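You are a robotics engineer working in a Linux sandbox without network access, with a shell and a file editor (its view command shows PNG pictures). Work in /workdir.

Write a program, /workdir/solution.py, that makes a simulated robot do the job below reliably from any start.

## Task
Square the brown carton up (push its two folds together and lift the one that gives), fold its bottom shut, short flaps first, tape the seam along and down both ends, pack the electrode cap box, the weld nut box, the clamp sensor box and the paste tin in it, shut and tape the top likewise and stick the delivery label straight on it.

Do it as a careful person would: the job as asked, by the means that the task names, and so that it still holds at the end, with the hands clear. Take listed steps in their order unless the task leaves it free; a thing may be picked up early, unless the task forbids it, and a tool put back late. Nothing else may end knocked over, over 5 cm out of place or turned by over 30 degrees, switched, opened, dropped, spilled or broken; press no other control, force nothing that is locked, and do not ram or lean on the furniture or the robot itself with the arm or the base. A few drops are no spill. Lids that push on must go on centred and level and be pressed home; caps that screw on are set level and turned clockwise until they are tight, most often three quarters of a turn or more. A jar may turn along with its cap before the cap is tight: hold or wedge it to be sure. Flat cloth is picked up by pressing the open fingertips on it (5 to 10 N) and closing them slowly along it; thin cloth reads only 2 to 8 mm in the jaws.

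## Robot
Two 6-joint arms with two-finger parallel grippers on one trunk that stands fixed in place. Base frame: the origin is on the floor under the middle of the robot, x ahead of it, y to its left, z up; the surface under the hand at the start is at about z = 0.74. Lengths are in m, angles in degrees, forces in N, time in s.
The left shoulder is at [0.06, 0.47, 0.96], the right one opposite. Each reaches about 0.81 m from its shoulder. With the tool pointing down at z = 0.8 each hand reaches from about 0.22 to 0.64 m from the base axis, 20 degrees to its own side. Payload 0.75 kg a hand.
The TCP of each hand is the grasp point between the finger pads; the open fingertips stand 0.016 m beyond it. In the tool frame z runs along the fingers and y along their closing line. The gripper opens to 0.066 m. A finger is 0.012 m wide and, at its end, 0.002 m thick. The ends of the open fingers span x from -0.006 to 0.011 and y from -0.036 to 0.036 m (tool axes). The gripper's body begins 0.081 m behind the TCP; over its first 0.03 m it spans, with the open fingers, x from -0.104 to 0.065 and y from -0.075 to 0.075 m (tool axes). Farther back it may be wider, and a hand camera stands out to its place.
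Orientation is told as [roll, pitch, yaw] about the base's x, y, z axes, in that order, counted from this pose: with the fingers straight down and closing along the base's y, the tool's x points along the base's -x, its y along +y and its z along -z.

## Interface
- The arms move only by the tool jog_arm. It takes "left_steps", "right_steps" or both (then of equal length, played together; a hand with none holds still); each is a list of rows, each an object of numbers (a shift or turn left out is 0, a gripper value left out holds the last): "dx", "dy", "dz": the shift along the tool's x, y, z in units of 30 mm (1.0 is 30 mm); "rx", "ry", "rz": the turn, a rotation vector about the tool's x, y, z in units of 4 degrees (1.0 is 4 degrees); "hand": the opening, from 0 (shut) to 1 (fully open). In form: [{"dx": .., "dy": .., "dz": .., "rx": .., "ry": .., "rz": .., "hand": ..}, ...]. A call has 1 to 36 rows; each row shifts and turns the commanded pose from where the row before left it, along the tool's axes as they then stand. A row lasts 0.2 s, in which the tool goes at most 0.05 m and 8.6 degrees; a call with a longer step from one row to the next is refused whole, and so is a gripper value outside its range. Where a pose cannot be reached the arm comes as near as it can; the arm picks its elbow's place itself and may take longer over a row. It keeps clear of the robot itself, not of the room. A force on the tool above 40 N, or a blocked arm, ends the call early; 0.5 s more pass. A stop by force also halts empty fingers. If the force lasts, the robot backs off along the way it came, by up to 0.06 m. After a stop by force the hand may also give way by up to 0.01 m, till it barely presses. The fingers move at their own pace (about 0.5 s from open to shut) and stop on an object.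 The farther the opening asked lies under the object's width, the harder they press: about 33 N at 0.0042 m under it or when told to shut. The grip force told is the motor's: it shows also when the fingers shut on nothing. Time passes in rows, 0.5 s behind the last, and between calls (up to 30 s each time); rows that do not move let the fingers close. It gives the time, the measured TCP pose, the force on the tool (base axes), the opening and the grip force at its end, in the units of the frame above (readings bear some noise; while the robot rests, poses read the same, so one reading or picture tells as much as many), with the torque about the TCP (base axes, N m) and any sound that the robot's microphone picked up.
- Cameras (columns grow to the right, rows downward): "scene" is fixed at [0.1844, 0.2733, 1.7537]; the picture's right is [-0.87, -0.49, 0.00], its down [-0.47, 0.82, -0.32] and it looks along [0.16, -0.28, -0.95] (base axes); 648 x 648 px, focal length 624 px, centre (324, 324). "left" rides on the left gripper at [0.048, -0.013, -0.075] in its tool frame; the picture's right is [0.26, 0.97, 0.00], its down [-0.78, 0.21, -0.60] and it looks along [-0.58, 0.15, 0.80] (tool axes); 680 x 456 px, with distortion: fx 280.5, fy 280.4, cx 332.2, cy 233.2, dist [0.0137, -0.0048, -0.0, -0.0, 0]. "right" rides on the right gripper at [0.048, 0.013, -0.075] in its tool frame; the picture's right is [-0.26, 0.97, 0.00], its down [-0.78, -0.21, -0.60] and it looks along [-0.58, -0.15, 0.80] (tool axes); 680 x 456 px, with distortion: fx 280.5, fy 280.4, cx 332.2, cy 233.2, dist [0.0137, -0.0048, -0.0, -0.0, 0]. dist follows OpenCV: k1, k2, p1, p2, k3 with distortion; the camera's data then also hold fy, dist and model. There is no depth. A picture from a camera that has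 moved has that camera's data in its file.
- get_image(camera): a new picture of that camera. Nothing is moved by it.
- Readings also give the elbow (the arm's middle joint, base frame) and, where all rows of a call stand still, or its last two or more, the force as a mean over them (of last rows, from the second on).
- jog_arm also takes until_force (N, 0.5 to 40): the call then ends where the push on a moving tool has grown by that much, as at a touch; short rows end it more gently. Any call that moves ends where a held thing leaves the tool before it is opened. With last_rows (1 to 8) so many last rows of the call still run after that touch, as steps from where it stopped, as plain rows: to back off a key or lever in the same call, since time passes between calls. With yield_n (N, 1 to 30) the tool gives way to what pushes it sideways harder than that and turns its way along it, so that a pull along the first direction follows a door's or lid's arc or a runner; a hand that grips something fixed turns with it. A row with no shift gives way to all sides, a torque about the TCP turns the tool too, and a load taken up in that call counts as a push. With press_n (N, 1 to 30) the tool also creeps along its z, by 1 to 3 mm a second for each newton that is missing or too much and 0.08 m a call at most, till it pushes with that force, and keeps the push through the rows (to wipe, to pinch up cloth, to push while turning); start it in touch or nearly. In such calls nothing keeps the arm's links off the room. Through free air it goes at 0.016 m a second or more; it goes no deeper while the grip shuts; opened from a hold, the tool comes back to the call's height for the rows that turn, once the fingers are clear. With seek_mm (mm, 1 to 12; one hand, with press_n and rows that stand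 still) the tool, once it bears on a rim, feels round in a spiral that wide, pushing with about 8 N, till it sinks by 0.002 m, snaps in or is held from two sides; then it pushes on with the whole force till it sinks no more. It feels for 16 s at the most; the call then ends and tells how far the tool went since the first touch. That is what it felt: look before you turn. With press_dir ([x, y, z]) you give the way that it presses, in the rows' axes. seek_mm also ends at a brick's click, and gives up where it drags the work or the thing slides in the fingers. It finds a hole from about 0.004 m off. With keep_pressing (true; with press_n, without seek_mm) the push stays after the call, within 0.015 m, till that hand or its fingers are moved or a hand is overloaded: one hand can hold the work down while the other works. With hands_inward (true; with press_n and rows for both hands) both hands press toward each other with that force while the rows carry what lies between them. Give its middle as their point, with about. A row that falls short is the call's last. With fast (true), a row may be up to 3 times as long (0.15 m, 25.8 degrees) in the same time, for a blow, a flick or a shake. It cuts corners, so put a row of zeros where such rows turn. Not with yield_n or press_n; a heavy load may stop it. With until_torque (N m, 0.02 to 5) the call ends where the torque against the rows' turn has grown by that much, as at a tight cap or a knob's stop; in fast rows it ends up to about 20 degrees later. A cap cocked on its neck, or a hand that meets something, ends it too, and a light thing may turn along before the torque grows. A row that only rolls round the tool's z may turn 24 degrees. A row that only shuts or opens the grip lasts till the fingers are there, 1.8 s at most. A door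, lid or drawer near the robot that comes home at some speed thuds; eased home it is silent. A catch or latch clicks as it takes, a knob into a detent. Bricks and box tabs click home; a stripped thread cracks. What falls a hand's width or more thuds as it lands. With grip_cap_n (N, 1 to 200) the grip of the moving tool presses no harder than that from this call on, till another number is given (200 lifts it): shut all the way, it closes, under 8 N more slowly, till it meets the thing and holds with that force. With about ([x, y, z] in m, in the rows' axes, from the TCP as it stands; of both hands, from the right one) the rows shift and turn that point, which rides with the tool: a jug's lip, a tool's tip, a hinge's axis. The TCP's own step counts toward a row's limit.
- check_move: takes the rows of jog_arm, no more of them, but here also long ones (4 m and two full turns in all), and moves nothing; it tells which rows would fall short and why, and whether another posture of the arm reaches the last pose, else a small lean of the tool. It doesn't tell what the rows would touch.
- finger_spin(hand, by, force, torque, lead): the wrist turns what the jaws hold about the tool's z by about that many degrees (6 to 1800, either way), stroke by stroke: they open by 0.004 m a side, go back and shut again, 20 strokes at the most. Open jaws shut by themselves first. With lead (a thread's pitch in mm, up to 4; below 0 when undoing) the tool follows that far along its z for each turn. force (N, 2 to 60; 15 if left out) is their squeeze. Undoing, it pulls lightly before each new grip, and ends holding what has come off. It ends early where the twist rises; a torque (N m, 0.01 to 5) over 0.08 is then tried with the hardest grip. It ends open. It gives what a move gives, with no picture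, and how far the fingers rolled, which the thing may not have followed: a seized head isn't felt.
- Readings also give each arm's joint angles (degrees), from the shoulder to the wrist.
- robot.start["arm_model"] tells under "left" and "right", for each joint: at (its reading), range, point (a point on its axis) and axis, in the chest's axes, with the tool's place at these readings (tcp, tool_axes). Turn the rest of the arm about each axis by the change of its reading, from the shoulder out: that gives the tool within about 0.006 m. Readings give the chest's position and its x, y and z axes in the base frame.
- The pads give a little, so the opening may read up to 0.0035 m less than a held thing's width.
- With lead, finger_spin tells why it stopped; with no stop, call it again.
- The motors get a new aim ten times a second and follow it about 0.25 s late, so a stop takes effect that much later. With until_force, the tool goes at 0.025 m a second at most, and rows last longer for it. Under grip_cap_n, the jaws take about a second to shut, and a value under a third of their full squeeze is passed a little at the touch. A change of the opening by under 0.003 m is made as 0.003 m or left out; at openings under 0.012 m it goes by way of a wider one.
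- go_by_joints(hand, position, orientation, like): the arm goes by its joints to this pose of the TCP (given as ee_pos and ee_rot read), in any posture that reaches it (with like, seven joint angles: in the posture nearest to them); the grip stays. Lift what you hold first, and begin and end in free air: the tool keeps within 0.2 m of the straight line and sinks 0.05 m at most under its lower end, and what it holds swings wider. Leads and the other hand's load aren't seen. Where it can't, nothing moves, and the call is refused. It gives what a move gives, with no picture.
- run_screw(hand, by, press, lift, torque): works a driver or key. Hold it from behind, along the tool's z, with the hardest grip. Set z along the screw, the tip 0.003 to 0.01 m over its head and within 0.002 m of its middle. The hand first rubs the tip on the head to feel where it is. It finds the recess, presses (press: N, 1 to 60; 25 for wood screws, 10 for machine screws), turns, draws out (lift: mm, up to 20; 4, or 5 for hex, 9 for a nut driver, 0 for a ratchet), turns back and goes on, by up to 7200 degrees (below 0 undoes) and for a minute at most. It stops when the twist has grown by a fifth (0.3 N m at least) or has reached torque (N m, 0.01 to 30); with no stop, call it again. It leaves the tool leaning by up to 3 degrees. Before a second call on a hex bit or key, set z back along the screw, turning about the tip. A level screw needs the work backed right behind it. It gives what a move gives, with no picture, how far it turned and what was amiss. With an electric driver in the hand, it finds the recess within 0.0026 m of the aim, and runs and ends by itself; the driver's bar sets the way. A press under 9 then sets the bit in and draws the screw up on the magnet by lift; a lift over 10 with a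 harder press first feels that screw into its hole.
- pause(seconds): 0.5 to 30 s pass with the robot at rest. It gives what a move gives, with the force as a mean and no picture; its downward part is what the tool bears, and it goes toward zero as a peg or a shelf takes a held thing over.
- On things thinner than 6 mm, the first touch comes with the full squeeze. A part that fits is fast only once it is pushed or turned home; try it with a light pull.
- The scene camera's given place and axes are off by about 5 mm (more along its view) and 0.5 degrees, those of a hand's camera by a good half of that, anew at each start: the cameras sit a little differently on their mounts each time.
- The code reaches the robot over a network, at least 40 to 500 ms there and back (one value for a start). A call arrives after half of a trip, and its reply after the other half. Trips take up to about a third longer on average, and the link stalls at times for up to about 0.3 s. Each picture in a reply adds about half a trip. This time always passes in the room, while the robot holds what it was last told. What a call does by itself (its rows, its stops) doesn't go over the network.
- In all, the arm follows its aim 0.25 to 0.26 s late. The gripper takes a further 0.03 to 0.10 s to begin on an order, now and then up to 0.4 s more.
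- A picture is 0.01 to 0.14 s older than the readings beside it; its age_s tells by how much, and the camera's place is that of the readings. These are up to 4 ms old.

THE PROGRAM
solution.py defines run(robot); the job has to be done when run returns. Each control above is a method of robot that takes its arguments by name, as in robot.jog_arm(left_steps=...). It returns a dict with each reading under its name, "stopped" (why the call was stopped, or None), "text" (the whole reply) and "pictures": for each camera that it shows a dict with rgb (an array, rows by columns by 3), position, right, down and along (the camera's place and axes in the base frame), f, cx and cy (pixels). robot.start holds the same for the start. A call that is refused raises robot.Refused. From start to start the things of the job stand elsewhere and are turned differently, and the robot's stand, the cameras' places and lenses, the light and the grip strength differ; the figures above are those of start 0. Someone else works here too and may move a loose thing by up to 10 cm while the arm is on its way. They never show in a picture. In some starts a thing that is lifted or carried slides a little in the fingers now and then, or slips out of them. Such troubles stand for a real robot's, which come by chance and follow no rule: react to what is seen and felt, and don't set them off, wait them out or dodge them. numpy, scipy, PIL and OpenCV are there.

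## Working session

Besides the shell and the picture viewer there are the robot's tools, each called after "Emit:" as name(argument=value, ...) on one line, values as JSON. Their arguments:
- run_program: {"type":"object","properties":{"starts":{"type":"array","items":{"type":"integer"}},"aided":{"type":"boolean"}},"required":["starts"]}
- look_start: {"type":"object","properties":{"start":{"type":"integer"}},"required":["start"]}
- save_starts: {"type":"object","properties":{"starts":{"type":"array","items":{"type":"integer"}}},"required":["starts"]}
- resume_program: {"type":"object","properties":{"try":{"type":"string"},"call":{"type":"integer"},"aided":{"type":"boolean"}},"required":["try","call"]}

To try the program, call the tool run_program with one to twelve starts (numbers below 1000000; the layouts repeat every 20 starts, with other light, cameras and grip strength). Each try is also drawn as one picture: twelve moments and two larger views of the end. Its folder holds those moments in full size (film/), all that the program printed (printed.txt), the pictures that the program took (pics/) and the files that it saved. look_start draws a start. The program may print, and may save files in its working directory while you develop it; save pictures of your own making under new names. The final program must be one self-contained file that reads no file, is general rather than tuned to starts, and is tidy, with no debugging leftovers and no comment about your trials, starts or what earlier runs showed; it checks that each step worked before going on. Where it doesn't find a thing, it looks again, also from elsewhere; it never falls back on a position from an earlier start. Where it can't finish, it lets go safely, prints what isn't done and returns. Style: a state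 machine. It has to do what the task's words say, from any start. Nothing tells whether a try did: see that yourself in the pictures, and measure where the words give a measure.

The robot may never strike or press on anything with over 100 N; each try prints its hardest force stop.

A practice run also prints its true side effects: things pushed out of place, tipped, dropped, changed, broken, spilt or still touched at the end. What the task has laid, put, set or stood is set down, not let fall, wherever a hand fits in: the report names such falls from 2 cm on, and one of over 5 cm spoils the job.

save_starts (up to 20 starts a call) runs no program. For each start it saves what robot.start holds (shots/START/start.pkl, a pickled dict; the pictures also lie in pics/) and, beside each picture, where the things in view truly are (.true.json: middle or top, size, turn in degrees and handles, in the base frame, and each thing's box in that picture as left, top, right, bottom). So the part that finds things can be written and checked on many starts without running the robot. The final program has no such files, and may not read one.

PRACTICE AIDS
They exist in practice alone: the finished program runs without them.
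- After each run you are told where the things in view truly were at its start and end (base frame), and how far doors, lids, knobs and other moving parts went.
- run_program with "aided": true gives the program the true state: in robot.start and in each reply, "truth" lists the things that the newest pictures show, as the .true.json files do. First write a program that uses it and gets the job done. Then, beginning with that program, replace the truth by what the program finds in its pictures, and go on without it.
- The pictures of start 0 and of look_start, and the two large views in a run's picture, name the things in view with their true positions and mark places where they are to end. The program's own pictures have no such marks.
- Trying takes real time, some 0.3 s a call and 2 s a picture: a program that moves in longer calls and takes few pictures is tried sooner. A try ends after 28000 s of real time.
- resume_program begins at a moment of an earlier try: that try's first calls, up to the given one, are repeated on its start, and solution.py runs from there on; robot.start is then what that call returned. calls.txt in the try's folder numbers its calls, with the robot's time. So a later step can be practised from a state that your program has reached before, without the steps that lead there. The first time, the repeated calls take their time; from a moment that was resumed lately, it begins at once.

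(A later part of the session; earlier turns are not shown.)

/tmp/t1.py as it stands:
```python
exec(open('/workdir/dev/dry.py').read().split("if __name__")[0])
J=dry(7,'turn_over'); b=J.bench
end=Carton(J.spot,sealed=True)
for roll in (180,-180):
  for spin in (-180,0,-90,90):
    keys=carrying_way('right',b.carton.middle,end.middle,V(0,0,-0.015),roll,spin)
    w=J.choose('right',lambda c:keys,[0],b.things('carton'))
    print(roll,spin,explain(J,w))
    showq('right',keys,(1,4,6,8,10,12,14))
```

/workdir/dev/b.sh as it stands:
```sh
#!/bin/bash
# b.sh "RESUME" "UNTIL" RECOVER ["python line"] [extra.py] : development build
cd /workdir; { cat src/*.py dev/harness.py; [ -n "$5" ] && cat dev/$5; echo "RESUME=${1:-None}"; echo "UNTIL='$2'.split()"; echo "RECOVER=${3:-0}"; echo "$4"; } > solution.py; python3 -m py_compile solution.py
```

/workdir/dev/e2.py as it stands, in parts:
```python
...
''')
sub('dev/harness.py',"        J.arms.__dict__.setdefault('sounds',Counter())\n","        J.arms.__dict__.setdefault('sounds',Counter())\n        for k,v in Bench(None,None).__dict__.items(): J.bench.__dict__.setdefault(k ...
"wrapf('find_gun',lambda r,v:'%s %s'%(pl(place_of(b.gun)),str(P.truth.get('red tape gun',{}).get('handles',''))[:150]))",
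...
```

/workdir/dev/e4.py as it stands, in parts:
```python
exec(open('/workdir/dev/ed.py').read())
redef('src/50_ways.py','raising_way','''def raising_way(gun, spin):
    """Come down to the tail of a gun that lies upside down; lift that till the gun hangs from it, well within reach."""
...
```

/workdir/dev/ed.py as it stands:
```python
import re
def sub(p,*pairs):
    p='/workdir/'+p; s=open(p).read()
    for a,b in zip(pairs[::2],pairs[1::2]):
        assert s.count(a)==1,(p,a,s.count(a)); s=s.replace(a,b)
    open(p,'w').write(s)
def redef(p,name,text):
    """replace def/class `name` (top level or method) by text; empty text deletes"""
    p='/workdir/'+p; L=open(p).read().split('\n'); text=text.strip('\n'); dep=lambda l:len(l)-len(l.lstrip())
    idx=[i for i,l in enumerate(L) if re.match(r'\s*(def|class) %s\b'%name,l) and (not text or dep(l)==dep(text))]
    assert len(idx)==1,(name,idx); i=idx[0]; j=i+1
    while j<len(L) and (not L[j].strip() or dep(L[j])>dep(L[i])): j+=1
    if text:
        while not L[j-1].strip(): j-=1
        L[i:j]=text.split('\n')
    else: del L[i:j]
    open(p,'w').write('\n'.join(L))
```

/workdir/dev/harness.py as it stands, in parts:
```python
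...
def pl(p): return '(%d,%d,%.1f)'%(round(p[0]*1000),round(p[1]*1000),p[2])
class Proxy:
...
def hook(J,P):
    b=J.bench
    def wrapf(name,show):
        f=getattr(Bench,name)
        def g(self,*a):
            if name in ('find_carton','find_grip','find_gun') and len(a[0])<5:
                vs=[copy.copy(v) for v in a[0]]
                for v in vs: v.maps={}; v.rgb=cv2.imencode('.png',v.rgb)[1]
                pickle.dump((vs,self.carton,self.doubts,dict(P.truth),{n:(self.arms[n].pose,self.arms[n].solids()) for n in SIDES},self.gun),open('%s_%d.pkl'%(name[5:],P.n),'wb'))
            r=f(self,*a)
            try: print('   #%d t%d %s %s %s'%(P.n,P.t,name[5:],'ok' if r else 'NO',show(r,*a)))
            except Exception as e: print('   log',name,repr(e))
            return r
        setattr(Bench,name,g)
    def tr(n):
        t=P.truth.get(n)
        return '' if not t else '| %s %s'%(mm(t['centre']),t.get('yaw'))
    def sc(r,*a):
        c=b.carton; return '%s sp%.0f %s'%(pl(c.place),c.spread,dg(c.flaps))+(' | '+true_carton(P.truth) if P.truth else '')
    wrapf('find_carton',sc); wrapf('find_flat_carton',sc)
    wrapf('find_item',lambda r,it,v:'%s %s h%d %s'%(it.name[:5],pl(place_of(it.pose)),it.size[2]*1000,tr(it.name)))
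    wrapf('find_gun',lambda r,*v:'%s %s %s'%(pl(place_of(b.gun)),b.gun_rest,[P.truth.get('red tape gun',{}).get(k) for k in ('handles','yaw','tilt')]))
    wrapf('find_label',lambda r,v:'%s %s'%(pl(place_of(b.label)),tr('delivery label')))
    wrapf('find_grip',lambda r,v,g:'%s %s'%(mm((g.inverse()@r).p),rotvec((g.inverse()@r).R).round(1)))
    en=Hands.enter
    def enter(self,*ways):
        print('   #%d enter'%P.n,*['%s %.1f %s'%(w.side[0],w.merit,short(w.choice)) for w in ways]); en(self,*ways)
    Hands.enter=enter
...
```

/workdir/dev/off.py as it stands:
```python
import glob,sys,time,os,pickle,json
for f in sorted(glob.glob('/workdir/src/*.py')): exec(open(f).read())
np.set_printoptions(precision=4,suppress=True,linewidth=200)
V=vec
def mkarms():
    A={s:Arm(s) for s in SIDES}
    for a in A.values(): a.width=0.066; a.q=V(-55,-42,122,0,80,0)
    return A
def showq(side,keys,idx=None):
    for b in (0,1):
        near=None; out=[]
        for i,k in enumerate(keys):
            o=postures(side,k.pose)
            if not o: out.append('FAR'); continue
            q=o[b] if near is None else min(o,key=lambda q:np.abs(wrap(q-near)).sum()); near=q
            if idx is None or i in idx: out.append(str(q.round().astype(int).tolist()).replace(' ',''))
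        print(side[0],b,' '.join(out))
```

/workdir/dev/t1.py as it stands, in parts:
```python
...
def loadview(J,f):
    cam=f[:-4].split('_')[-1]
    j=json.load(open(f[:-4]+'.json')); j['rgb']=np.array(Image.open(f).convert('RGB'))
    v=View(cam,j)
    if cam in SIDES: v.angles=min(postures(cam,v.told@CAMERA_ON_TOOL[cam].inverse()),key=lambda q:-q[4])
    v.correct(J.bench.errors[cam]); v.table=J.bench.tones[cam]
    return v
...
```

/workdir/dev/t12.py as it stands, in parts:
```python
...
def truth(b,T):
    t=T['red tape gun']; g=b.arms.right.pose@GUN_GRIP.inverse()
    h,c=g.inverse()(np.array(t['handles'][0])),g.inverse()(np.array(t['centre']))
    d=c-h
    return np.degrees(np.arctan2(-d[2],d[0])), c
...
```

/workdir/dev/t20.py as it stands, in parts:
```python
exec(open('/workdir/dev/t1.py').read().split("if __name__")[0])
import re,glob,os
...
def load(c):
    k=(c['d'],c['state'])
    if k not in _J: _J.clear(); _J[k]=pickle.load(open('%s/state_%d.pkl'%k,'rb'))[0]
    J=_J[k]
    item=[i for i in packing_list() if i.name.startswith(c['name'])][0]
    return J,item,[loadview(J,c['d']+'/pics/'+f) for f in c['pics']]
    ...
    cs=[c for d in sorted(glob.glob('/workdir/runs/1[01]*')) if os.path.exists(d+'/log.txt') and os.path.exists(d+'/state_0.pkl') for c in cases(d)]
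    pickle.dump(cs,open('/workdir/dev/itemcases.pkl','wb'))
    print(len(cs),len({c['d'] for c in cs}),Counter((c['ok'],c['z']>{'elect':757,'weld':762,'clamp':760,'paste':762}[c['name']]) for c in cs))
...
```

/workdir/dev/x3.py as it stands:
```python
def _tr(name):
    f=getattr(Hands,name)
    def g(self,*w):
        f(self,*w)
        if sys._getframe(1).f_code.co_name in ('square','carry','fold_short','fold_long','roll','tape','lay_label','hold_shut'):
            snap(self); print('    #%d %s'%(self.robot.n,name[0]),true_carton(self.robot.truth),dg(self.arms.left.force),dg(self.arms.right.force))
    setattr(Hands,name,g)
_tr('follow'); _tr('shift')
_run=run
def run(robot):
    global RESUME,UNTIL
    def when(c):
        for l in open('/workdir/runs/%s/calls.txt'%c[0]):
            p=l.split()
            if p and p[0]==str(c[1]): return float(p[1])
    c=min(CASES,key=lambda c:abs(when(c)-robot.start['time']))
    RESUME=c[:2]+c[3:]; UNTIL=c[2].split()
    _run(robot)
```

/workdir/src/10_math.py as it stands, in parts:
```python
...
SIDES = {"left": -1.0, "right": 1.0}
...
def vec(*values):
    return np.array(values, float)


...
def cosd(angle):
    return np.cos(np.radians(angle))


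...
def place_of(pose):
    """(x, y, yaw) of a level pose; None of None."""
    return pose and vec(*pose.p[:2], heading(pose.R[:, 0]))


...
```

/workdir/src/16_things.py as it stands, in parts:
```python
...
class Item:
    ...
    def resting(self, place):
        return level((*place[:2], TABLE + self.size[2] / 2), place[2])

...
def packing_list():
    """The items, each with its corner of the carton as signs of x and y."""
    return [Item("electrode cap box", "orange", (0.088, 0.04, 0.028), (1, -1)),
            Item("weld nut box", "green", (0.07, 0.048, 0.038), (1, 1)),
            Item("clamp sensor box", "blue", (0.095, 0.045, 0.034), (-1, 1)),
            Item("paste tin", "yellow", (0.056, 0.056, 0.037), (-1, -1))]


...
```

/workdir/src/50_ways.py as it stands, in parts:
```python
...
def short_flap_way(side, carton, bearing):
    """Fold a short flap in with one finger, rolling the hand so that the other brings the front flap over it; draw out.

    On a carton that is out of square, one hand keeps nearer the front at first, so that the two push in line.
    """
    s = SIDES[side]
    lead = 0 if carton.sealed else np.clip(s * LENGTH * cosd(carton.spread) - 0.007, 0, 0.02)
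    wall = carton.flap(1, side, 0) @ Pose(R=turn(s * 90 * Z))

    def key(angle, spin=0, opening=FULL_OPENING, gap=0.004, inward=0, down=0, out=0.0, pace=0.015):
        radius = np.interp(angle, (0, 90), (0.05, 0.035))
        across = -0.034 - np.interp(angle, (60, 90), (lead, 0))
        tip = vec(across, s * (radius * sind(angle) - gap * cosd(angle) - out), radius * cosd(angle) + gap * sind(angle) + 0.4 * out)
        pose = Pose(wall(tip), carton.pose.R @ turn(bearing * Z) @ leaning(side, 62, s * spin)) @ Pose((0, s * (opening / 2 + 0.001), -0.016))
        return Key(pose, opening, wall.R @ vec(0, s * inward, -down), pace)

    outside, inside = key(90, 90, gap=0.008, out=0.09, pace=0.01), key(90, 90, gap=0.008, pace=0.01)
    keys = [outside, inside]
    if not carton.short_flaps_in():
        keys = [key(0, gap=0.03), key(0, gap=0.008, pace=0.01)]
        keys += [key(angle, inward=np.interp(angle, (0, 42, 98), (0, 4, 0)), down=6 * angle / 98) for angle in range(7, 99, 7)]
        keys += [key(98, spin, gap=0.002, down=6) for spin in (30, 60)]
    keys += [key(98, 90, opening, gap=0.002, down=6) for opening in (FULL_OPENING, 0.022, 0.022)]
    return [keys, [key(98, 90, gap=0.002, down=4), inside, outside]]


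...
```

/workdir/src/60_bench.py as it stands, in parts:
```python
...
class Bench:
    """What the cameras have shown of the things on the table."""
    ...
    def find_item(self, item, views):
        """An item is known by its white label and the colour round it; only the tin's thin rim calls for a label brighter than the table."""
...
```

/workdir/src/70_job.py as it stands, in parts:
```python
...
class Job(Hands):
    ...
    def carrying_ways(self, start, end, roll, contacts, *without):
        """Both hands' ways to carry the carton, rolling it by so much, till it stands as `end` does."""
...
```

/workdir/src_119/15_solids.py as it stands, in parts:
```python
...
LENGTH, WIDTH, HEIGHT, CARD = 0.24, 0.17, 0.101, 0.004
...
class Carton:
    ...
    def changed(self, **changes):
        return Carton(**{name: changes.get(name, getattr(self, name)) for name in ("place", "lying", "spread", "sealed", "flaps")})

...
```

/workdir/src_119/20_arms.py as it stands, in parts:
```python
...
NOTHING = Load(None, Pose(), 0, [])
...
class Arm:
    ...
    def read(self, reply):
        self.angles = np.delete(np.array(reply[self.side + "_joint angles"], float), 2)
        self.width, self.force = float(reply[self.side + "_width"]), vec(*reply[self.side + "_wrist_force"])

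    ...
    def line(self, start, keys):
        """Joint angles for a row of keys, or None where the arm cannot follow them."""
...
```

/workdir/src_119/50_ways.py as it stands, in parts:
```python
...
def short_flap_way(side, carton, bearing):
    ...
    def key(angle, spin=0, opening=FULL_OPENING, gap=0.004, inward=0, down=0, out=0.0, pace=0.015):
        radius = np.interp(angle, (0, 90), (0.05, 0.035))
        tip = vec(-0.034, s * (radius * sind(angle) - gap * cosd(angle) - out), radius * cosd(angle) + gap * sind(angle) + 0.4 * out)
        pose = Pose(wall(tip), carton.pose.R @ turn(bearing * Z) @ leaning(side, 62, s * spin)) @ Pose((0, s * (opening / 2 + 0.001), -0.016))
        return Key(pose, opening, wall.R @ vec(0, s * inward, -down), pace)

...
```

Emit:
resume_program(try="119_start32", call=183, aided=true)

```text
start 32: the program ran to its end; ended at 587 s after 76 calls; force stops 0; side effects: spares gun is still touched; picture: runs/122_start32/film.png
truly, at the start (base frame, m): brown carton middle [0.402, -0.218, 0.742], turned -92.0 degrees; electrode cap box middle [0.409, -0.033, 0.754], turned -128.0 degrees; brown carton inside top [0.357, -0.217, 0.828], turned -92.0 degrees; weld nut box middle [0.495, 0.184, 0.759], turned -4.0 degrees; clamp sensor box middle [0.275, 0.072, 0.757], turned -5.0 degrees; paste tin middle [0.325, 0.145, 0.758], turned -176.0 degrees; delivery label middle [0.519, 0.019, 0.815], turned -100.0 degrees; brown carton left wall middle [0.403, -0.183, 0.749], turned to 2.0 degrees (shut 90.0, open 0.0); brown carton front bottom flap middle [0.308, -0.216, 0.742], turned to 0.0 degrees (shut 90.0, open 0.0); brown carton left bottom flap middle [0.313, -0.181, 0.749], turned to 0.0 degrees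 (shut 90.0, open 0.0); brown carton back wall middle [0.397, -0.388, 0.752], turned to 178.0 degrees (shut 90.0, open 0.0); brown carton back bottom flap middle [0.303, -0.386, 0.752], turned to 0.0 degrees (shut 90.0, open 0.0); brown carton front top flap middle [0.496, -0.221, 0.742], turned to 0.0 degrees (shut 90.0, open 0.0); brown carton left top flap middle [0.493, -0.186, 0.749], turned to 0.0 degrees (shut 90.0, open 0.0); brown carton back top flap middle [0.491, -0.391, 0.752], turned to 0.0 degrees (shut 90.0, open 0.0); label feeder middle [0.545, 0.014, 0.777], turned -100.0 degrees
truly, at the end (base frame, m): brown carton middle [0.284, -0.226, 0.876], turned -74.0 degrees; electrode cap box middle [0.282, 0.246, 0.754], turned 0.0 degrees; brown carton inside top [0.368, -0.202, 0.921], turned -74.0 degrees; weld nut box middle [0.495, 0.184, 0.759], turned -4.0 degrees; clamp sensor box middle [0.275, 0.072, 0.757], turned -5.0 degrees; paste tin middle [0.384, 0.122, 0.758], turned -179.0 degrees; red tape gun middle [0.329, -0.061, 1.176], turned 145.0 degrees; brown carton left bottom flap middle [0.346, -0.129, 0.923], turned to 89.9 degrees (shut 90.0, open 0.0); brown carton left wall middle [0.336, -0.088, 0.876], turned to 88.2 degrees (shut 90.0, open 0.0); brown carton back bottom flap middle [0.411, -0.195, 0.927], turned to 90.2 degrees (shut 90.0, open 0.0); brown carton back wall middle [0.453, -0.184, 0.876], turned to 91.8 degrees (shut 90.0, open 0.0); brown carton front bottom flap middle [0.326, -0.214, 0.927], turned to 90.2 degrees (shut 90.0, open 0.0); brown carton right bottom flap middle [0.391, -0.28, 0.923], turned to 89.9 degrees (shut 90.0, open 0.0); label feeder middle [0.545, 0.014, 0.777], turned -100.0 degrees;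 brown carton right wall middle [0.402, -0.322, 0.876], turned to 88.2 degrees (shut 90.0, open 0.0); brown carton front top flap middle [0.284, -0.226, 0.783], turned to -1.0 degrees (shut 90.0, open 0.0)
truly, parts that move: brown carton left wall turns from 90 (shut) to 0 (open) degrees: 2 at the start, 2 to 88.2 on the way, 88.2 at the end; brown carton front bottom flap turns from 90 (shut) to 0 (open) degrees: 0 at the start, 0 to 90.3 on the way, 90.2 at the end; brown carton left bottom flap turns from 90 (shut) to 0 (open) degrees: 0 at the start, 0 to 90 on the way, 89.9 at the end; brown carton back wall turns from 90 (shut) to 0 (open) degrees: 178 at the start, 91.8 to 178 on the way, 91.8 at the end; brown carton back bottom flap turns from 90 (shut) to 0 (open) degrees: 0 at the start, 0 to 90.3 on the way, 90.2 at the end; brown carton front top flap turns from 90 (shut) to 0 (open) degrees: 0 at the start, -2.2 to 0 on the way, -1 at the end; brown carton left top flap turns from 90 (shut) to 0 (open) degrees: 0 at the start, 0 to 0 on the way, 0 at the end; brown carton back top flap turns from 90 (shut) to 0 (open) degrees: 0 at the start, 0 to 2.3 on the way, 2.3 at the end
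```

Emit:
resume_program(try="119_start24", call=146, aided=true)

```text
start 24: the program ran to its end; ended at 399 s after 72 calls; force stops 0; side effects: none; picture: runs/123_start24/film.png
truly, at the start (base frame, m): brown carton middle [0.385, -0.115, 0.742], turned -90.0 degrees; electrode cap box middle [0.474, 0.271, 0.754], turned -18.0 degrees; brown carton inside top [0.34, -0.115, 0.828], turned -90.0 degrees; weld nut box middle [0.335, 0.27, 0.759], turned -117.0 degrees; clamp sensor box middle [0.438, 0.105, 0.757], turned -178.0 degrees; paste tin middle [0.569, -0.02, 0.758], turned -154.0 degrees; delivery label middle [0.55, 0.125, 0.815], turned -90.0 degrees; brown carton left wall middle [0.385, -0.08, 0.749], turned to 2.0 degrees (shut 90.0, open 0.0); brown carton back wall middle [0.385, -0.285, 0.752], turned to 178.0 degrees (shut 90.0, open 0.0); brown carton front bottom flap middle [0.291, -0.115, 0.742], turned to 0.0 degrees (shut 90.0, open 0.0); brown carton left bottom flap middle [0.295, -0.08, 0.749], turned to 0.0 degrees (shut 90.0, open 0.0); brown carton front top flap middle [0.479, -0.115, 0.742], turned to 0.0 degrees (shut 90.0, open 0.0); brown carton left top flap middle [0.475, -0.08, 0.749], turned to 0.0 degrees (shut 90.0, open 0.0); brown carton back bottom flap middle [0.291, -0.285, 0.752], turned to 0.0 degrees (shut 90.0, open 0.0); brown carton back top flap middle [0.479, -0.285, 0.752], turned to 0.0 degrees (shut 90.0, open 0.0); label feeder middle [0.576, 0.125, 0.777], turned -90.0 degrees
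truly, at the end (base frame, m): brown carton middle [0.343, -0.243, 0.876], turned -33.0 degrees; electrode cap box middle [0.474, 0.271, 0.754], turned -18.0 degrees; brown carton inside top [0.39, -0.17, 0.921], turned -33.0 degrees; weld nut box middle [0.335, 0.27, 0.759], turned -117.0 degrees; clamp sensor box middle [0.272, 0.201, 0.757], turned 150.0 degrees; paste tin middle [0.245, 0.056, 0.758], turned -64.0 degrees; delivery label middle [0.55, 0.125, 0.815], turned -90.0 degrees; brown carton left wall middle [0.316, -0.132, 0.876], turned to 62.9 degrees (shut 90.0, open 0.0); brown carton left bottom flap middle [0.317, -0.133, 0.966], turned to 1.4 degrees (shut 90.0, open 0.0); brown carton left top flap middle [0.316, -0.132, 0.787], turned to 0.0 degrees (shut 90.0, open 0.0); brown carton front bottom flap middle [0.343, -0.243, 0.97], turned to -0.2 degrees (shut 90.0, open 0.0); brown carton right bottom flap middle [0.519, -0.265, 0.966], turned to 1.3 degrees (shut 90.0, open 0.0); brown carton front top flap middle [0.343, -0.243, 0.783], turned to -0.8 degrees (shut 90.0, open 0.0); brown carton back wall middle [0.492, -0.155, 0.876], turned to 117.1 degrees (shut 90.0, open 0.0); brown carton back bottom flap middle [0.493, -0.154, 0.97], turned to -0.6 degrees (shut 90.0, open 0.0); brown carton back top flap middle [0.492, -0.156, 0.783], turned to 1.5 degrees (shut 90.0, open 0.0)
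truly, parts that move: brown carton left wall turns from 90 (shut) to 0 (open) degrees: 2 at the start, 2 to 85.8 on the way, 62.9 at the end; brown carton back wall turns from 90 (shut) to 0 (open) degrees: 178 at the start, 94.2 to 178 on the way, 117.1 at the end; brown carton front bottom flap turns from 90 (shut) to 0 (open) degrees: 0 at the start, -1.2 to 0.1 on the way, -0.2 at the end; brown carton left bottom flap turns from 90 (shut) to 0 (open) degrees: 0 at the start, 0 to 6.7 on the way, 1.4 at the end; brown carton front top flap turns from 90 (shut) to 0 (open) degrees: 0 at the start, -1 to 0.2 on the way, -0.8 at the end; brown carton left top flap turns from 90 (shut) to 0 (open) degrees: 0 at the start, 0 to 0 on the way, 0 at the end; brown carton back bottom flap turns from 90 (shut) to 0 (open) degrees: 0 at the start, -0.6 to 0 on the way, -0.6 at the end; brown carton back top flap turns from 90 (shut) to 0 (open) degrees: 0 at the start, 0 to 1.5 on the way, 1.5 at the end
```

```bash
cd /workdir; for d in runs/122* runs/123*; do echo "== $d"; cut -c1-190 $d/log.txt | head -50; done
```

```text
== runs/122_start32
#183 t0 cpu0 pic0 == fetch_gun
   #188 t421 gun NO (448,-452,108.9) on its side [[[0.403, -0.776, 0.761]], 149.0, 176]
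   #191 t424 gun NO (448,-452,108.9) on its side [[[0.403, -0.776, 0.761]], 149.0, 176]
   #194 t429 gun NO (448,-452,108.9) on its side [[[0.403, -0.776, 0.761]], 149.0, 176]
   #206 enter r 1.0 180
   #209 t460 gun ok (399,-773,150.4) upside down [[[0.403, -0.776, 0.761]], 149.0, 176]
   #209 enter r 1.0 180
   #212 t461 gun ok (399,-772,150.4) upside down [[[0.403, -0.776, 0.761]], 149.0, 176]
   #215 enter r 1.0 P[260,-720,769][180,0,-155]
   #224 enter r 1.0 (P[50,0,5][0,0,180],0)
   #227 t508 gun ok (255,-728,24.8) on its side [[[0.253, -0.729, 0.769]], 24.0, 0]
#230 t515 cpu12 pic22 == seat_gun
   #230 enter r 1.0 (-0.2,0.1)
   #235 t528 grip ok [1,-1,-1] [ 0.2 -0.4  0.4]
#235 t528 cpu12 pic24 == tape
   #235 enter r 0.9 (-50,0)
   #239 t534 carton ok (362,-202,15.0) sp87 [90,90,91,91] | (366,-204,14.6) z876 sp88.1 b[90,90,90,90] t[-2,0,2,0]
   #239 t534 grip ok [2,-1,-3] [1.1 0.6 0.1]
   #239 enter r 0.9 (-50,0)
   NOTE #241 t544 heard: rip, rip, rip, rip
   NOTE #242 t547 heard: rip
    #243 f (366,-204,14.6) z876 sp88.1 b[90,90,90,90] t[-2,0,2,0] [-1,2,24] [-3,2,-9]
   NOTE #244 t555 heard: rip, rip, rip, rip
    #245 f (366,-204,14.4) z876 sp88.1 b[90,90,90,90] t[-2,0,2,0] [-2,2,24] [-2,-8,5]
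    #247 s (366,-204,14.6) z876 sp88.2 b[90,90,90,90] t[-2,0,2,0] [4,-7,-6] [-2,-7,6]
   #247 enter l 1.0 (0.066,-30,74)
    #251 f (366,-204,14.4) z876 sp88.2 b[90,90,90,90] t[-2,0,2,0] [4,-2,19] [0,-6,6]
   NOTE #252 t572 heard: rip, rip, rip, rip
    #253 f (367,-204,14.8) z876 sp88.2 b[90,90,90,90] t[-2,0,2,0] [2,-2,18] [1,26,-8]
    #255 f (368,-205,15.5) z876 sp88.2 b[90,90,90,90] t[-1,0,2,0] [0,-1,19] [0,25,-12]
   NOTE #256 t584 heard: snap
    #257 f (370,-205,15.9) z876 sp88.2 b[90,90,90,90] t[-1,0,2,0] [1,0,19] [1,15,-3]
    #259 s (368,-205,15.5) z876 sp88.2 b[90,90,90,90] t[-1,0,2,0] [2,-2,-6] [2,16,-2]
#259 t587 cpu13 pic35 == return_gun
end #259 t587 cpu13
== runs/123_start24
#146 t0 cpu0 pic0 == fold_short
   #153 t354 carton ok (372,-193,17.0) sp87 [-1,1,1,-1] | (363,-192,16.4) z876 sp85.8
   #153 enter l 1.0 10 r 1.0 0
   #158 t363 carton ok (372,-194,17.2) sp85 [0,2,1,-1] | (363,-192,16.4) z876 sp85.8
     #162 k1 l[265,-67,981] e[0,1,-1] F[-4,10,1] w66.0 r[343,-351,982] e[2,0,0] F[8,-3,-2] w65.4 (363,-192,16.4) z876 sp85.8
     #166 k3 l[272,-81,977] e[2,2,-2] F[-4,11,3] w66.0 r[339,-338,979] e[1,-1,0] F[8,-4,-1] w65.4 (356,-198,28.1) z876 sp70.7 b[0,5,0,4]
     #170 k5 l[272,-92,971] e[0,1,-3] F[-3,10,2] w66.0 r[334,-323,974] e[-1,3,0] F[7,-3,-1] w65.4 (360,-198,40.7) z876 sp57.2 b[0,2,0,2]
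     #174 k7 l[273,-99,964] e[-1,1,-3] F[-3,11,4] w66.0 r[331,-314,967] e[-2,5,1] F[1,-2,4] w65.4 (349,-198,46.3) z876 sp50.4 b[0,2,0,3]
     #178 k9 l[275,-103,952] e[0,3,-6] F[-6,12,2] w66.0 r[332,-312,957] e[0,1,-1] F[2,-4,5] w65.7 (350,-202,47.2) z876 sp47.5 b[-1,3,0,3]
     #182 k11 l[277,-106,940] e[1,3,-9] F[-4,12,5] w66.0 r[335,-310,947] e[1,-1,-1] F[2,-3,5] w65.7 (351,-206,48.0) z876 sp43.4 b[-1,3,-1,3]
     #186 k13 l[277,-107,933] e[1,2,-7] F[0,2,4] w66.0 r[339,-309,937] e[2,-1,-3] F[-5,-3,4] w65.7 (353,-206,49.3) z876 sp40.9
     #190 k15 l[276,-105,918] e[1,5,-13] F[1,0,4] w66.0 r[341,-308,929] e[3,-1,-2] F[3,-2,4] w65.7 (354,-201,50.0) z876 sp43.0
     #194 k17 l[295,-116,941] e[1,5,-14] F[-5,11,3] w66.0 r[352,-293,953] e[2,-3,-3] F[-4,-2,-3] w65.7 (354,-218,51.5) z878 sp32.3
     #198 k19 l[309,-108,929] e[-2,3,-11] F[0,-1,5] w22.0 r[369,-293,934] e[0,0,-5] F[2,0,4] w21.7 (414,-211,61.0) z876 sp61.3
     #202 k20 l[309,-108,928] e[-2,3,-12] F[0,-1,4] w22.0 r[369,-293,934] e[0,0,-5] F[1,-1,4] w21.7 (414,-211,61.0) z876 sp61.3
    #203 f (414,-211,61.0) z876 sp61.3 [0,-1,4] [1,-1,4]
     #207 k1 r[368,-282,969] e[2,1,-1] F[0,1,-8] w65.4 (418,-199,56.6) z876 sp62.9
     #211 k2 r[387,-369,1006] e[0,1,0] F[-8,2,-1] w65.4 (418,-199,56.6) z876 sp62.9
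    #212 f (418,-199,56.6) z876 sp62.9 [-1,1,3] [-8,2,-1]
   #215 t394 carton NO (372,-194,17.2) sp85 [73,89,1,92] | (418,-199,56.6) z876 sp62.9
   #218 t398 carton ok (426,-198,57.2) sp63 [0,2,1,1] | (418,-199,56.6) z876 sp62.9
   FAILED #218 the short flaps have sprung up ['fold_short']
fold_short: the short flaps have sprung up
#218 t398 cpu2 pic51 == recover
end #218 t398 cpu2
```

```bash
cd /workdir; grep -n "^FLAP\|^HINGE\|^LENGTH\|^CARD\|^HALF" src/*.py; cat > dev/e5.py <<'E'
exec(open('/workdir/dev/ed.py').read())
sub('src/50_ways.py','''draw out.

    On a carton that is out of square, one hand keeps nearer the front at first, so that the two push in line.
    """
    s = SIDES[side]
    lead = 0 if carton.sealed else np.clip(s * LENGTH * cosd(carton.spread) - 0.007, 0, 0.02)
''','''draw out.

    The finger starts high on the flap, because a harder push on both ends would buckle the open tube.
    """
    s = SIDES[side]
''','''        across = -0.034 - np.interp(angle, (60, 90), (lead, 0))
        tip = vec(across, s *''','''        tip = vec(-0.034, s *''',
'radius = np.interp(angle, (0, 90), (0.05, 0.035))','radius = np.interp(angle, (21, 90), (0.05 if carton.sealed else 0.068, 0.035))')
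E
python dev/e5.py; dev/b.sh None "" 1 "CASES=[('119_start24',146,'fold_long recover')]; TRACE={'fold_short':(2,('scene',))}" x3.py
```

```text
src/15_solids.py:80:LENGTH, WIDTH, HEIGHT, CARD = 0.24, 0.17, 0.101, 0.004
src/15_solids.py:83:HINGE = {"front": 0.0505, "back": 0.0505, "left": 0.047, "right": 0.047}
src/15_solids.py:84:FLAP = {"front": 0.087, "back": 0.087, "left": 0.086, "right": 0.086}
src/15_solids.py:85:HALF_LENGTH, HALF_WIDTH, HALF_HEIGHT = LENGTH / 2 + CARD, WIDTH / 2 + CARD, HEIGHT / 2 + CARD / 2
```

Emit:
resume_program(try="119_start24", call=146, aided=true)

```text
start 24: the program ran to its end; ended at 393 s after 45 calls; force stops 0; side effects: spares left bottom is still touched; spares front bottom is still touched; picture: runs/124_start24/film.png
truly, at the start (base frame, m): brown carton middle [0.385, -0.115, 0.742], turned -90.0 degrees; electrode cap box middle [0.474, 0.271, 0.754], turned -18.0 degrees; brown carton inside top [0.34, -0.115, 0.828], turned -90.0 degrees; weld nut box middle [0.335, 0.27, 0.759], turned -117.0 degrees; clamp sensor box middle [0.438, 0.105, 0.757], turned -178.0 degrees; paste tin middle [0.569, -0.02, 0.758], turned -154.0 degrees; delivery label middle [0.55, 0.125, 0.815], turned -90.0 degrees; brown carton left wall middle [0.385, -0.08, 0.749], turned to 2.0 degrees (shut 90.0, open 0.0); brown carton back wall middle [0.385, -0.285, 0.752], turned to 178.0 degrees (shut 90.0, open 0.0); brown carton front bottom flap middle [0.291, -0.115, 0.742], turned to 0.0 degrees (shut 90.0, open 0.0); brown carton left bottom flap middle [0.295, -0.08, 0.749], turned to 0.0 degrees (shut 90.0, open 0.0); brown carton front top flap middle [0.479, -0.115, 0.742], turned to 0.0 degrees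 (shut 90.0, open 0.0); brown carton left top flap middle [0.475, -0.08, 0.749], turned to 0.0 degrees (shut 90.0, open 0.0); brown carton back bottom flap middle [0.291, -0.285, 0.752], turned to 0.0 degrees (shut 90.0, open 0.0); brown carton back top flap middle [0.479, -0.285, 0.752], turned to 0.0 degrees (shut 90.0, open 0.0); label feeder middle [0.576, 0.125, 0.777], turned -90.0 degrees
truly, at the end (base frame, m): brown carton middle [0.262, -0.217, 0.876], turned -73.0 degrees; electrode cap box middle [0.474, 0.271, 0.754], turned -18.0 degrees; brown carton inside top [0.344, -0.191, 0.921], turned -73.0 degrees; weld nut box middle [0.335, 0.27, 0.759], turned -117.0 degrees; clamp sensor box middle [0.272, 0.201, 0.757], turned 150.0 degrees; paste tin middle [0.245, 0.056, 0.758], turned -64.0 degrees; delivery label middle [0.55, 0.125, 0.815], turned -90.0 degrees; brown carton left bottom flap middle [0.321, -0.119, 0.919], turned to 94.9 degrees (shut 90.0, open 0.0); brown carton left wall middle [0.31, -0.078, 0.876], turned to 87.7 degrees (shut 90.0, open 0.0); brown carton front bottom flap middle [0.302, -0.204, 0.936], turned to 78.4 degrees (shut 90.0, open 0.0); brown carton back bottom flap middle [0.43, -0.171, 0.97], turned to -1.0 degrees (shut 90.0, open 0.0); brown carton back wall middle [0.429, -0.172, 0.876], turned to 92.3 degrees (shut 90.0, open 0.0); brown carton left top flap middle [0.31, -0.078, 0.786], turned to 0.0 degrees (shut 90.0, open 0.0); brown carton right bottom flap middle [0.37, -0.269, 0.924], turned to 88.6 degrees (shut 90.0, open 0.0); brown carton front top flap middle [0.263, -0.216, 0.783], turned to 1.6 degrees (shut 90.0, open 0.0); brown carton right wall middle [0.382, -0.31, 0.876], turned to 87.7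 degrees (shut 90.0, open 0.0)
truly, parts that move: brown carton left wall turns from 90 (shut) to 0 (open) degrees: 2 at the start, 2 to 88 on the way, 87.7 at the end; brown carton back wall turns from 90 (shut) to 0 (open) degrees: 178 at the start, 92 to 178 on the way, 92.3 at the end; brown carton front bottom flap turns from 90 (shut) to 0 (open) degrees: 0 at the start, -2.9 to 78.4 on the way, 78.4 at the end; brown carton left bottom flap turns from 90 (shut) to 0 (open) degrees: 0 at the start, 0 to 109.5 on the way, 94.9 at the end; brown carton front top flap turns from 90 (shut) to 0 (open) degrees: 0 at the start, 0 to 2.6 on the way, 1.6 at the end; brown carton left top flap turns from 90 (shut) to 0 (open) degrees: 0 at the start, 0 to 0 on the way, 0 at the end; brown carton back bottom flap turns from 90 (shut) to 0 (open) degrees: 0 at the start, -5.2 to 0 on the way, -1 at the end; brown carton back top flap turns from 90 (shut) to 0 (open) degrees: 0 at the start, -2.8 to 0.6 on the way, -1.4 at the end
```

```bash
cd /workdir; for d in runs/124*; do echo "== $d"; cut -c1-190 $d/log.txt | head -50; done
```

```text
== runs/124_start24
#146 t0 cpu0 pic0 == fold_short
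   #153 t355 carton ok (372,-193,17.0) sp87 [-2,1,1,-1] | (363,-192,16.4) z876 sp85.8
   #153 enter l 1.0 10 r 1.0 0
   #158 t364 carton ok (371,-191,16.8) sp87 [0,0,1,0] | (363,-192,16.4) z876 sp85.8
     #160 k1 l[265,-64,1000] e[-1,1,0] F[-4,10,1] w66.0 r[349,-347,1000] e[2,0,0] F[10,-3,-2] w65.4 (363,-192,16.4) z876 sp85.8
     #162 k3 l[273,-83,997] e[2,2,-2] F[-5,12,3] w66.0 r[344,-330,998] e[2,-2,-1] F[10,-6,-1] w65.4 (363,-192,16.4) z876 sp85.8 b[0,10,0,11]
     #164 k5 l[278,-96,992] e[4,3,1] F[-5,12,4] w66.0 r[340,-315,992] e[2,-1,1] F[1,-5,6] w65.4 (363,-192,16.4) z876 sp85.8 b[0,25,0,25]
     #166 k7 l[279,-106,984] e[3,1,6] F[-4,10,8] w66.0 r[337,-301,982] e[1,4,4] F[3,-3,8] w65.7 (362,-192,16.7) z876 sp85.8 b[0,42,-1,38]
     #168 k9 l[280,-112,975] e[3,0,11] F[-2,7,9] w66.0 r[335,-294,969] e[-1,7,5] F[3,-1,12] w65.7 (362,-192,16.7) z876 sp85.8 b[-2,59,-3,50]
     #170 k11 l[280,-113,964] e[3,-1,13] F[2,-2,12] w66.0 r[335,-291,958] e[-1,9,7] F[2,-1,16] w65.4 (363,-192,16.9) z876 sp86.0 b[-3,70,-5,62]
     #172 k13 l[277,-108,942] e[0,1,2] F[1,-1,10] w66.0 r[338,-300,941] e[2,3,1] F[2,0,10] w65.4 (361,-188,16.7) z876 sp87.7 b[-1,94,-1,94]
     #174 k15 l[274,-106,933] e[-2,1,2] F[0,-2,11] w66.0 r[337,-301,932] e[0,4,1] F[2,1,12] w65.7 (361,-188,16.7) z876 sp87.7 b[-1,109,-1,110]
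     #176 k17 l[303,-116,964] e[9,3,9] F[0,1,11] w64.8 r[350,-283,962] e[1,4,7] F[-6,0,9] w65.4 (358,-189,16.7) z876 sp87.8 b[30,95,-1,94] t[3,0,-1,0]
   STOP #177 t382 stopped in row 12 (left hand): the held thing left the tool; the commanded pose is now the measured one F [-1,3,0] [-1,-1,1]
   NOTE #177 t382 stopped in row 12 (left hand): the held thing left the tool; the commanded pose is now the measured one
     #179 k19 l[315,-109,944] e[4,-1,4] F[1,1,10] w20.8 r[365,-282,943] e[-2,9,3] F[4,5,7] w19.8 (351,-190,16.7) z876 sp87.9 b[78,94,-1,95] t[3,0,-2,0]
     #181 k20 l[315,-109,944] e[4,-1,4] F[0,2,11] w20.8 r[365,-282,943] e[-3,9,4] F[6,5,8] w19.8 (351,-190,16.7) z876 sp87.9 b[78,94,-1,95] t[3,0,-2,0]
    #182 f (351,-190,16.7) z876 sp87.9 b[78,94,-1,95] t[3,0,-2,0] [0,2,11] [6,5,8]
     #184 k1 r[360,-273,966] e[-5,7,-4] F[2,4,-13] w66.0 (348,-193,16.7) z878 sp88.0 b[77,94,-1,94] t[3,0,-3,0]
     #186 k2 r[385,-369,1007] e[0,-1,1] F[-8,3,0] w66.0 (346,-194,16.9) z876 sp87.7 b[78,89,-1,94] t[3,0,-1,0]
    #187 f (346,-194,16.9) z876 sp87.7 b[78,89,-1,94] t[3,0,-1,0] [1,-2,10] [-8,3,0]
   #191 t392 carton ok (355,-193,17.2) sp89 [78,88,1,89] | (346,-194,16.9) z876 sp87.7 b[78,89,-1,95]
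#191 t392 cpu1 pic23 == fold_long
end #191 t392 cpu1
```

```bash
cd /workdir; python - <<'E'
exec(open('/workdir/dev/ed.py').read())
sub('dev/harness.py',"    wrapf('find_label',","    wrapf('find_tumbled_gun',lambda r,*v:'%s %s %s'%(pl(place_of(b.gun)),b.gun_rest,[P.truth.get('red tape gun',{}).get(k) for k in ('handles','yaw','tilt')]))\n    wrapf('find_label',")
E
cat > dev/t44.py <<'E'
exec(open('/workdir/dev/t1.py').read().split("if __name__")[0])
def st(f):
    J,n,s=pickle.load(open(f,'rb'))
    for k,v in Bench(None,None).__dict__.items(): J.bench.__dict__.setdefault(k,v)
    for it in J.bench.items: it.upset=False
    for s in SIDES: J.arms[s].load=NOTHING
    return J
J=st('runs/119_start27/state_263.pkl'); c=J.bench.carton; print(c.place,J.spots)
print([ (w.merit,w.choice) for w in J.carrying_ways(c,c.changed(place=J.spots[False]),0,[(0,0,0.025),(0,0,0.01)])])
for yaw in (45,57,-25):
    c2=c.changed(place=(0.42,-0.2,yaw)); print(yaw,[ (round(w.merit,1),w.choice) for w in J.carrying_ways(c2,c.changed(place=J.spots[False]),0,[(0,0,0.025),(0,0,0.01)])])
J=st('runs/119_start34/state_366.pkl'); it=J.bench.items[0]; P='runs/119_start34/pics/'
for a,b in ((402,'403_right'),(405,'406_right'),(413,'414_left'),(416,'417_left'),(419,'420_left'),(422,'423_left'),(435,'436_left'),(438,'439_left'),(441,'442_left'),(444,'445_left'),(459,'460_right'),(467,'468_left')):
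    vs=[loadview(J,P+'%d_scene.png'%a),loadview(J,P+b+'.png')]
    it.size=vec(0.088,0.04,0.028); it.upset=True; it.pose=it.resting((0.264,0.042,0))
    print(b,J.bench.find_item(it,vs),it.size,place_of(it.pose))
# upright items, flagged as upset
cs=pickle.load(open('/workdir/dev/itemcases.pkl','rb')); print(len(cs))
E
python dev/t44.py; sed -n 1,12p dev/t20.py
```

```text
[ 0.3956 -0.2033 30.5597] {False: array([ 0.375, -0.195, 13.   ]), True: array([ 0.375, -0.21 , 16.   ])}
[(np.float64(0.9), (70, -25)), (np.float64(1.0), (0, 0))]
45 [(np.float64(1.0), (70, 0)), (np.float64(1.0), (0, -25))]
57 [(np.float64(1.0), (40, -25)), (np.float64(0.4), (0, -25))]
-25 [(np.float64(0.4), (70, 25)), (np.float64(1.0), (0, 0))]
403_right True [0.088 0.028 0.04 ] [ 0.2621  0.0777 -1.3675]
406_right True [0.088 0.028 0.04 ] [ 0.2619  0.0772 -0.9029]
414_left True [0.088 0.028 0.04 ] [ 0.263   0.0786 -1.2003]
417_left True [0.088 0.028 0.04 ] [ 0.2631  0.0789 -1.236 ]
420_left True [0.088 0.028 0.04 ] [ 0.2622  0.0781 -1.186 ]
423_left True [0.088 0.028 0.04 ] [ 0.263   0.0789 -1.2357]
436_left True [0.088 0.028 0.04 ] [ 0.2629  0.0816 -1.4773]
439_left True [0.088 0.028 0.04 ] [ 0.2621  0.0811 -1.5806]
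442_left True [0.088 0.028 0.04 ] [ 0.2633  0.0819 -1.5997]
445_left True [0.088 0.028 0.04 ] [ 0.2621  0.081  -1.3404]
460_right True [0.088 0.028 0.04 ] [ 0.2621  0.0807 -1.4714]
468_left True [0.088 0.028 0.04 ] [ 0.2631  0.0816 -1.4023]
352
exec(open('/workdir/dev/t1.py').read().split("if __name__")[0])
import re,glob,os
def cases(d):
    calls=[l.split() for l in open(d+'/calls.txt') if l.split() and l.split()[0].isdigit()]
    gi=[int(c[0]) for c in calls if 'get_image' in c]
    pics=sorted((f for f in os.listdir(d+'/pics') if f.endswith('.png') and not f.startswith('000')),key=lambda f:int(f.split('_')[0]))
    if len(gi)!=len(pics): return []
    pic=dict(zip(gi,pics))
    states=sorted(int(f[6:-4]) for f in os.listdir(d) if f.startswith('state_'))
    out=[]
    for l in open(d+'/log.txt'):
        m=re.match(r'\s+#(\d+) t\d+ item (ok|NO) (\w+)\s+\((-?\d+),(-?\d+),(-?[\d.]+)\) \| \[(-?\d+),(-?\d+),(-?\d+)\] (-?[\d.]+)',l)
```

```bash
cd /workdir; cat > dev/t45.py <<'E'
exec(open("/workdir/dev/t20.py").read().rsplit("if __name__",1)[0])
cs=pickle.load(open('/workdir/dev/itemcases.pkl','rb')); T=Counter(); S={i.name[:5].strip():i.size for i in packing_list()}
for c in cs[::2]:
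    if '102_start4' in c['d'] or c['name']=='paste': continue
    J,item,vs=load(c); item.upset=True; item.size=S[c['name']].copy(); item.pose=item.resting(c['true']+(0.03,0.03,5))
    ok=J.bench.find_item(item,vs); r='NO' if not ok else 'upright' if item.size[2]==S[c['name']][2] else 'SIDE'; T[r]+=1
    if r=='SIDE': print(c['d'][-11:],c['n'],c['name'],c['z'],c['pics'],place_of(item.pose)-c['true'],flush=True)
print(T)
E
(nohup python dev/t45.py > dev/t45.out 2>&1 &); dev/b.sh None "" 1 ""
```

```text
(no output)
```

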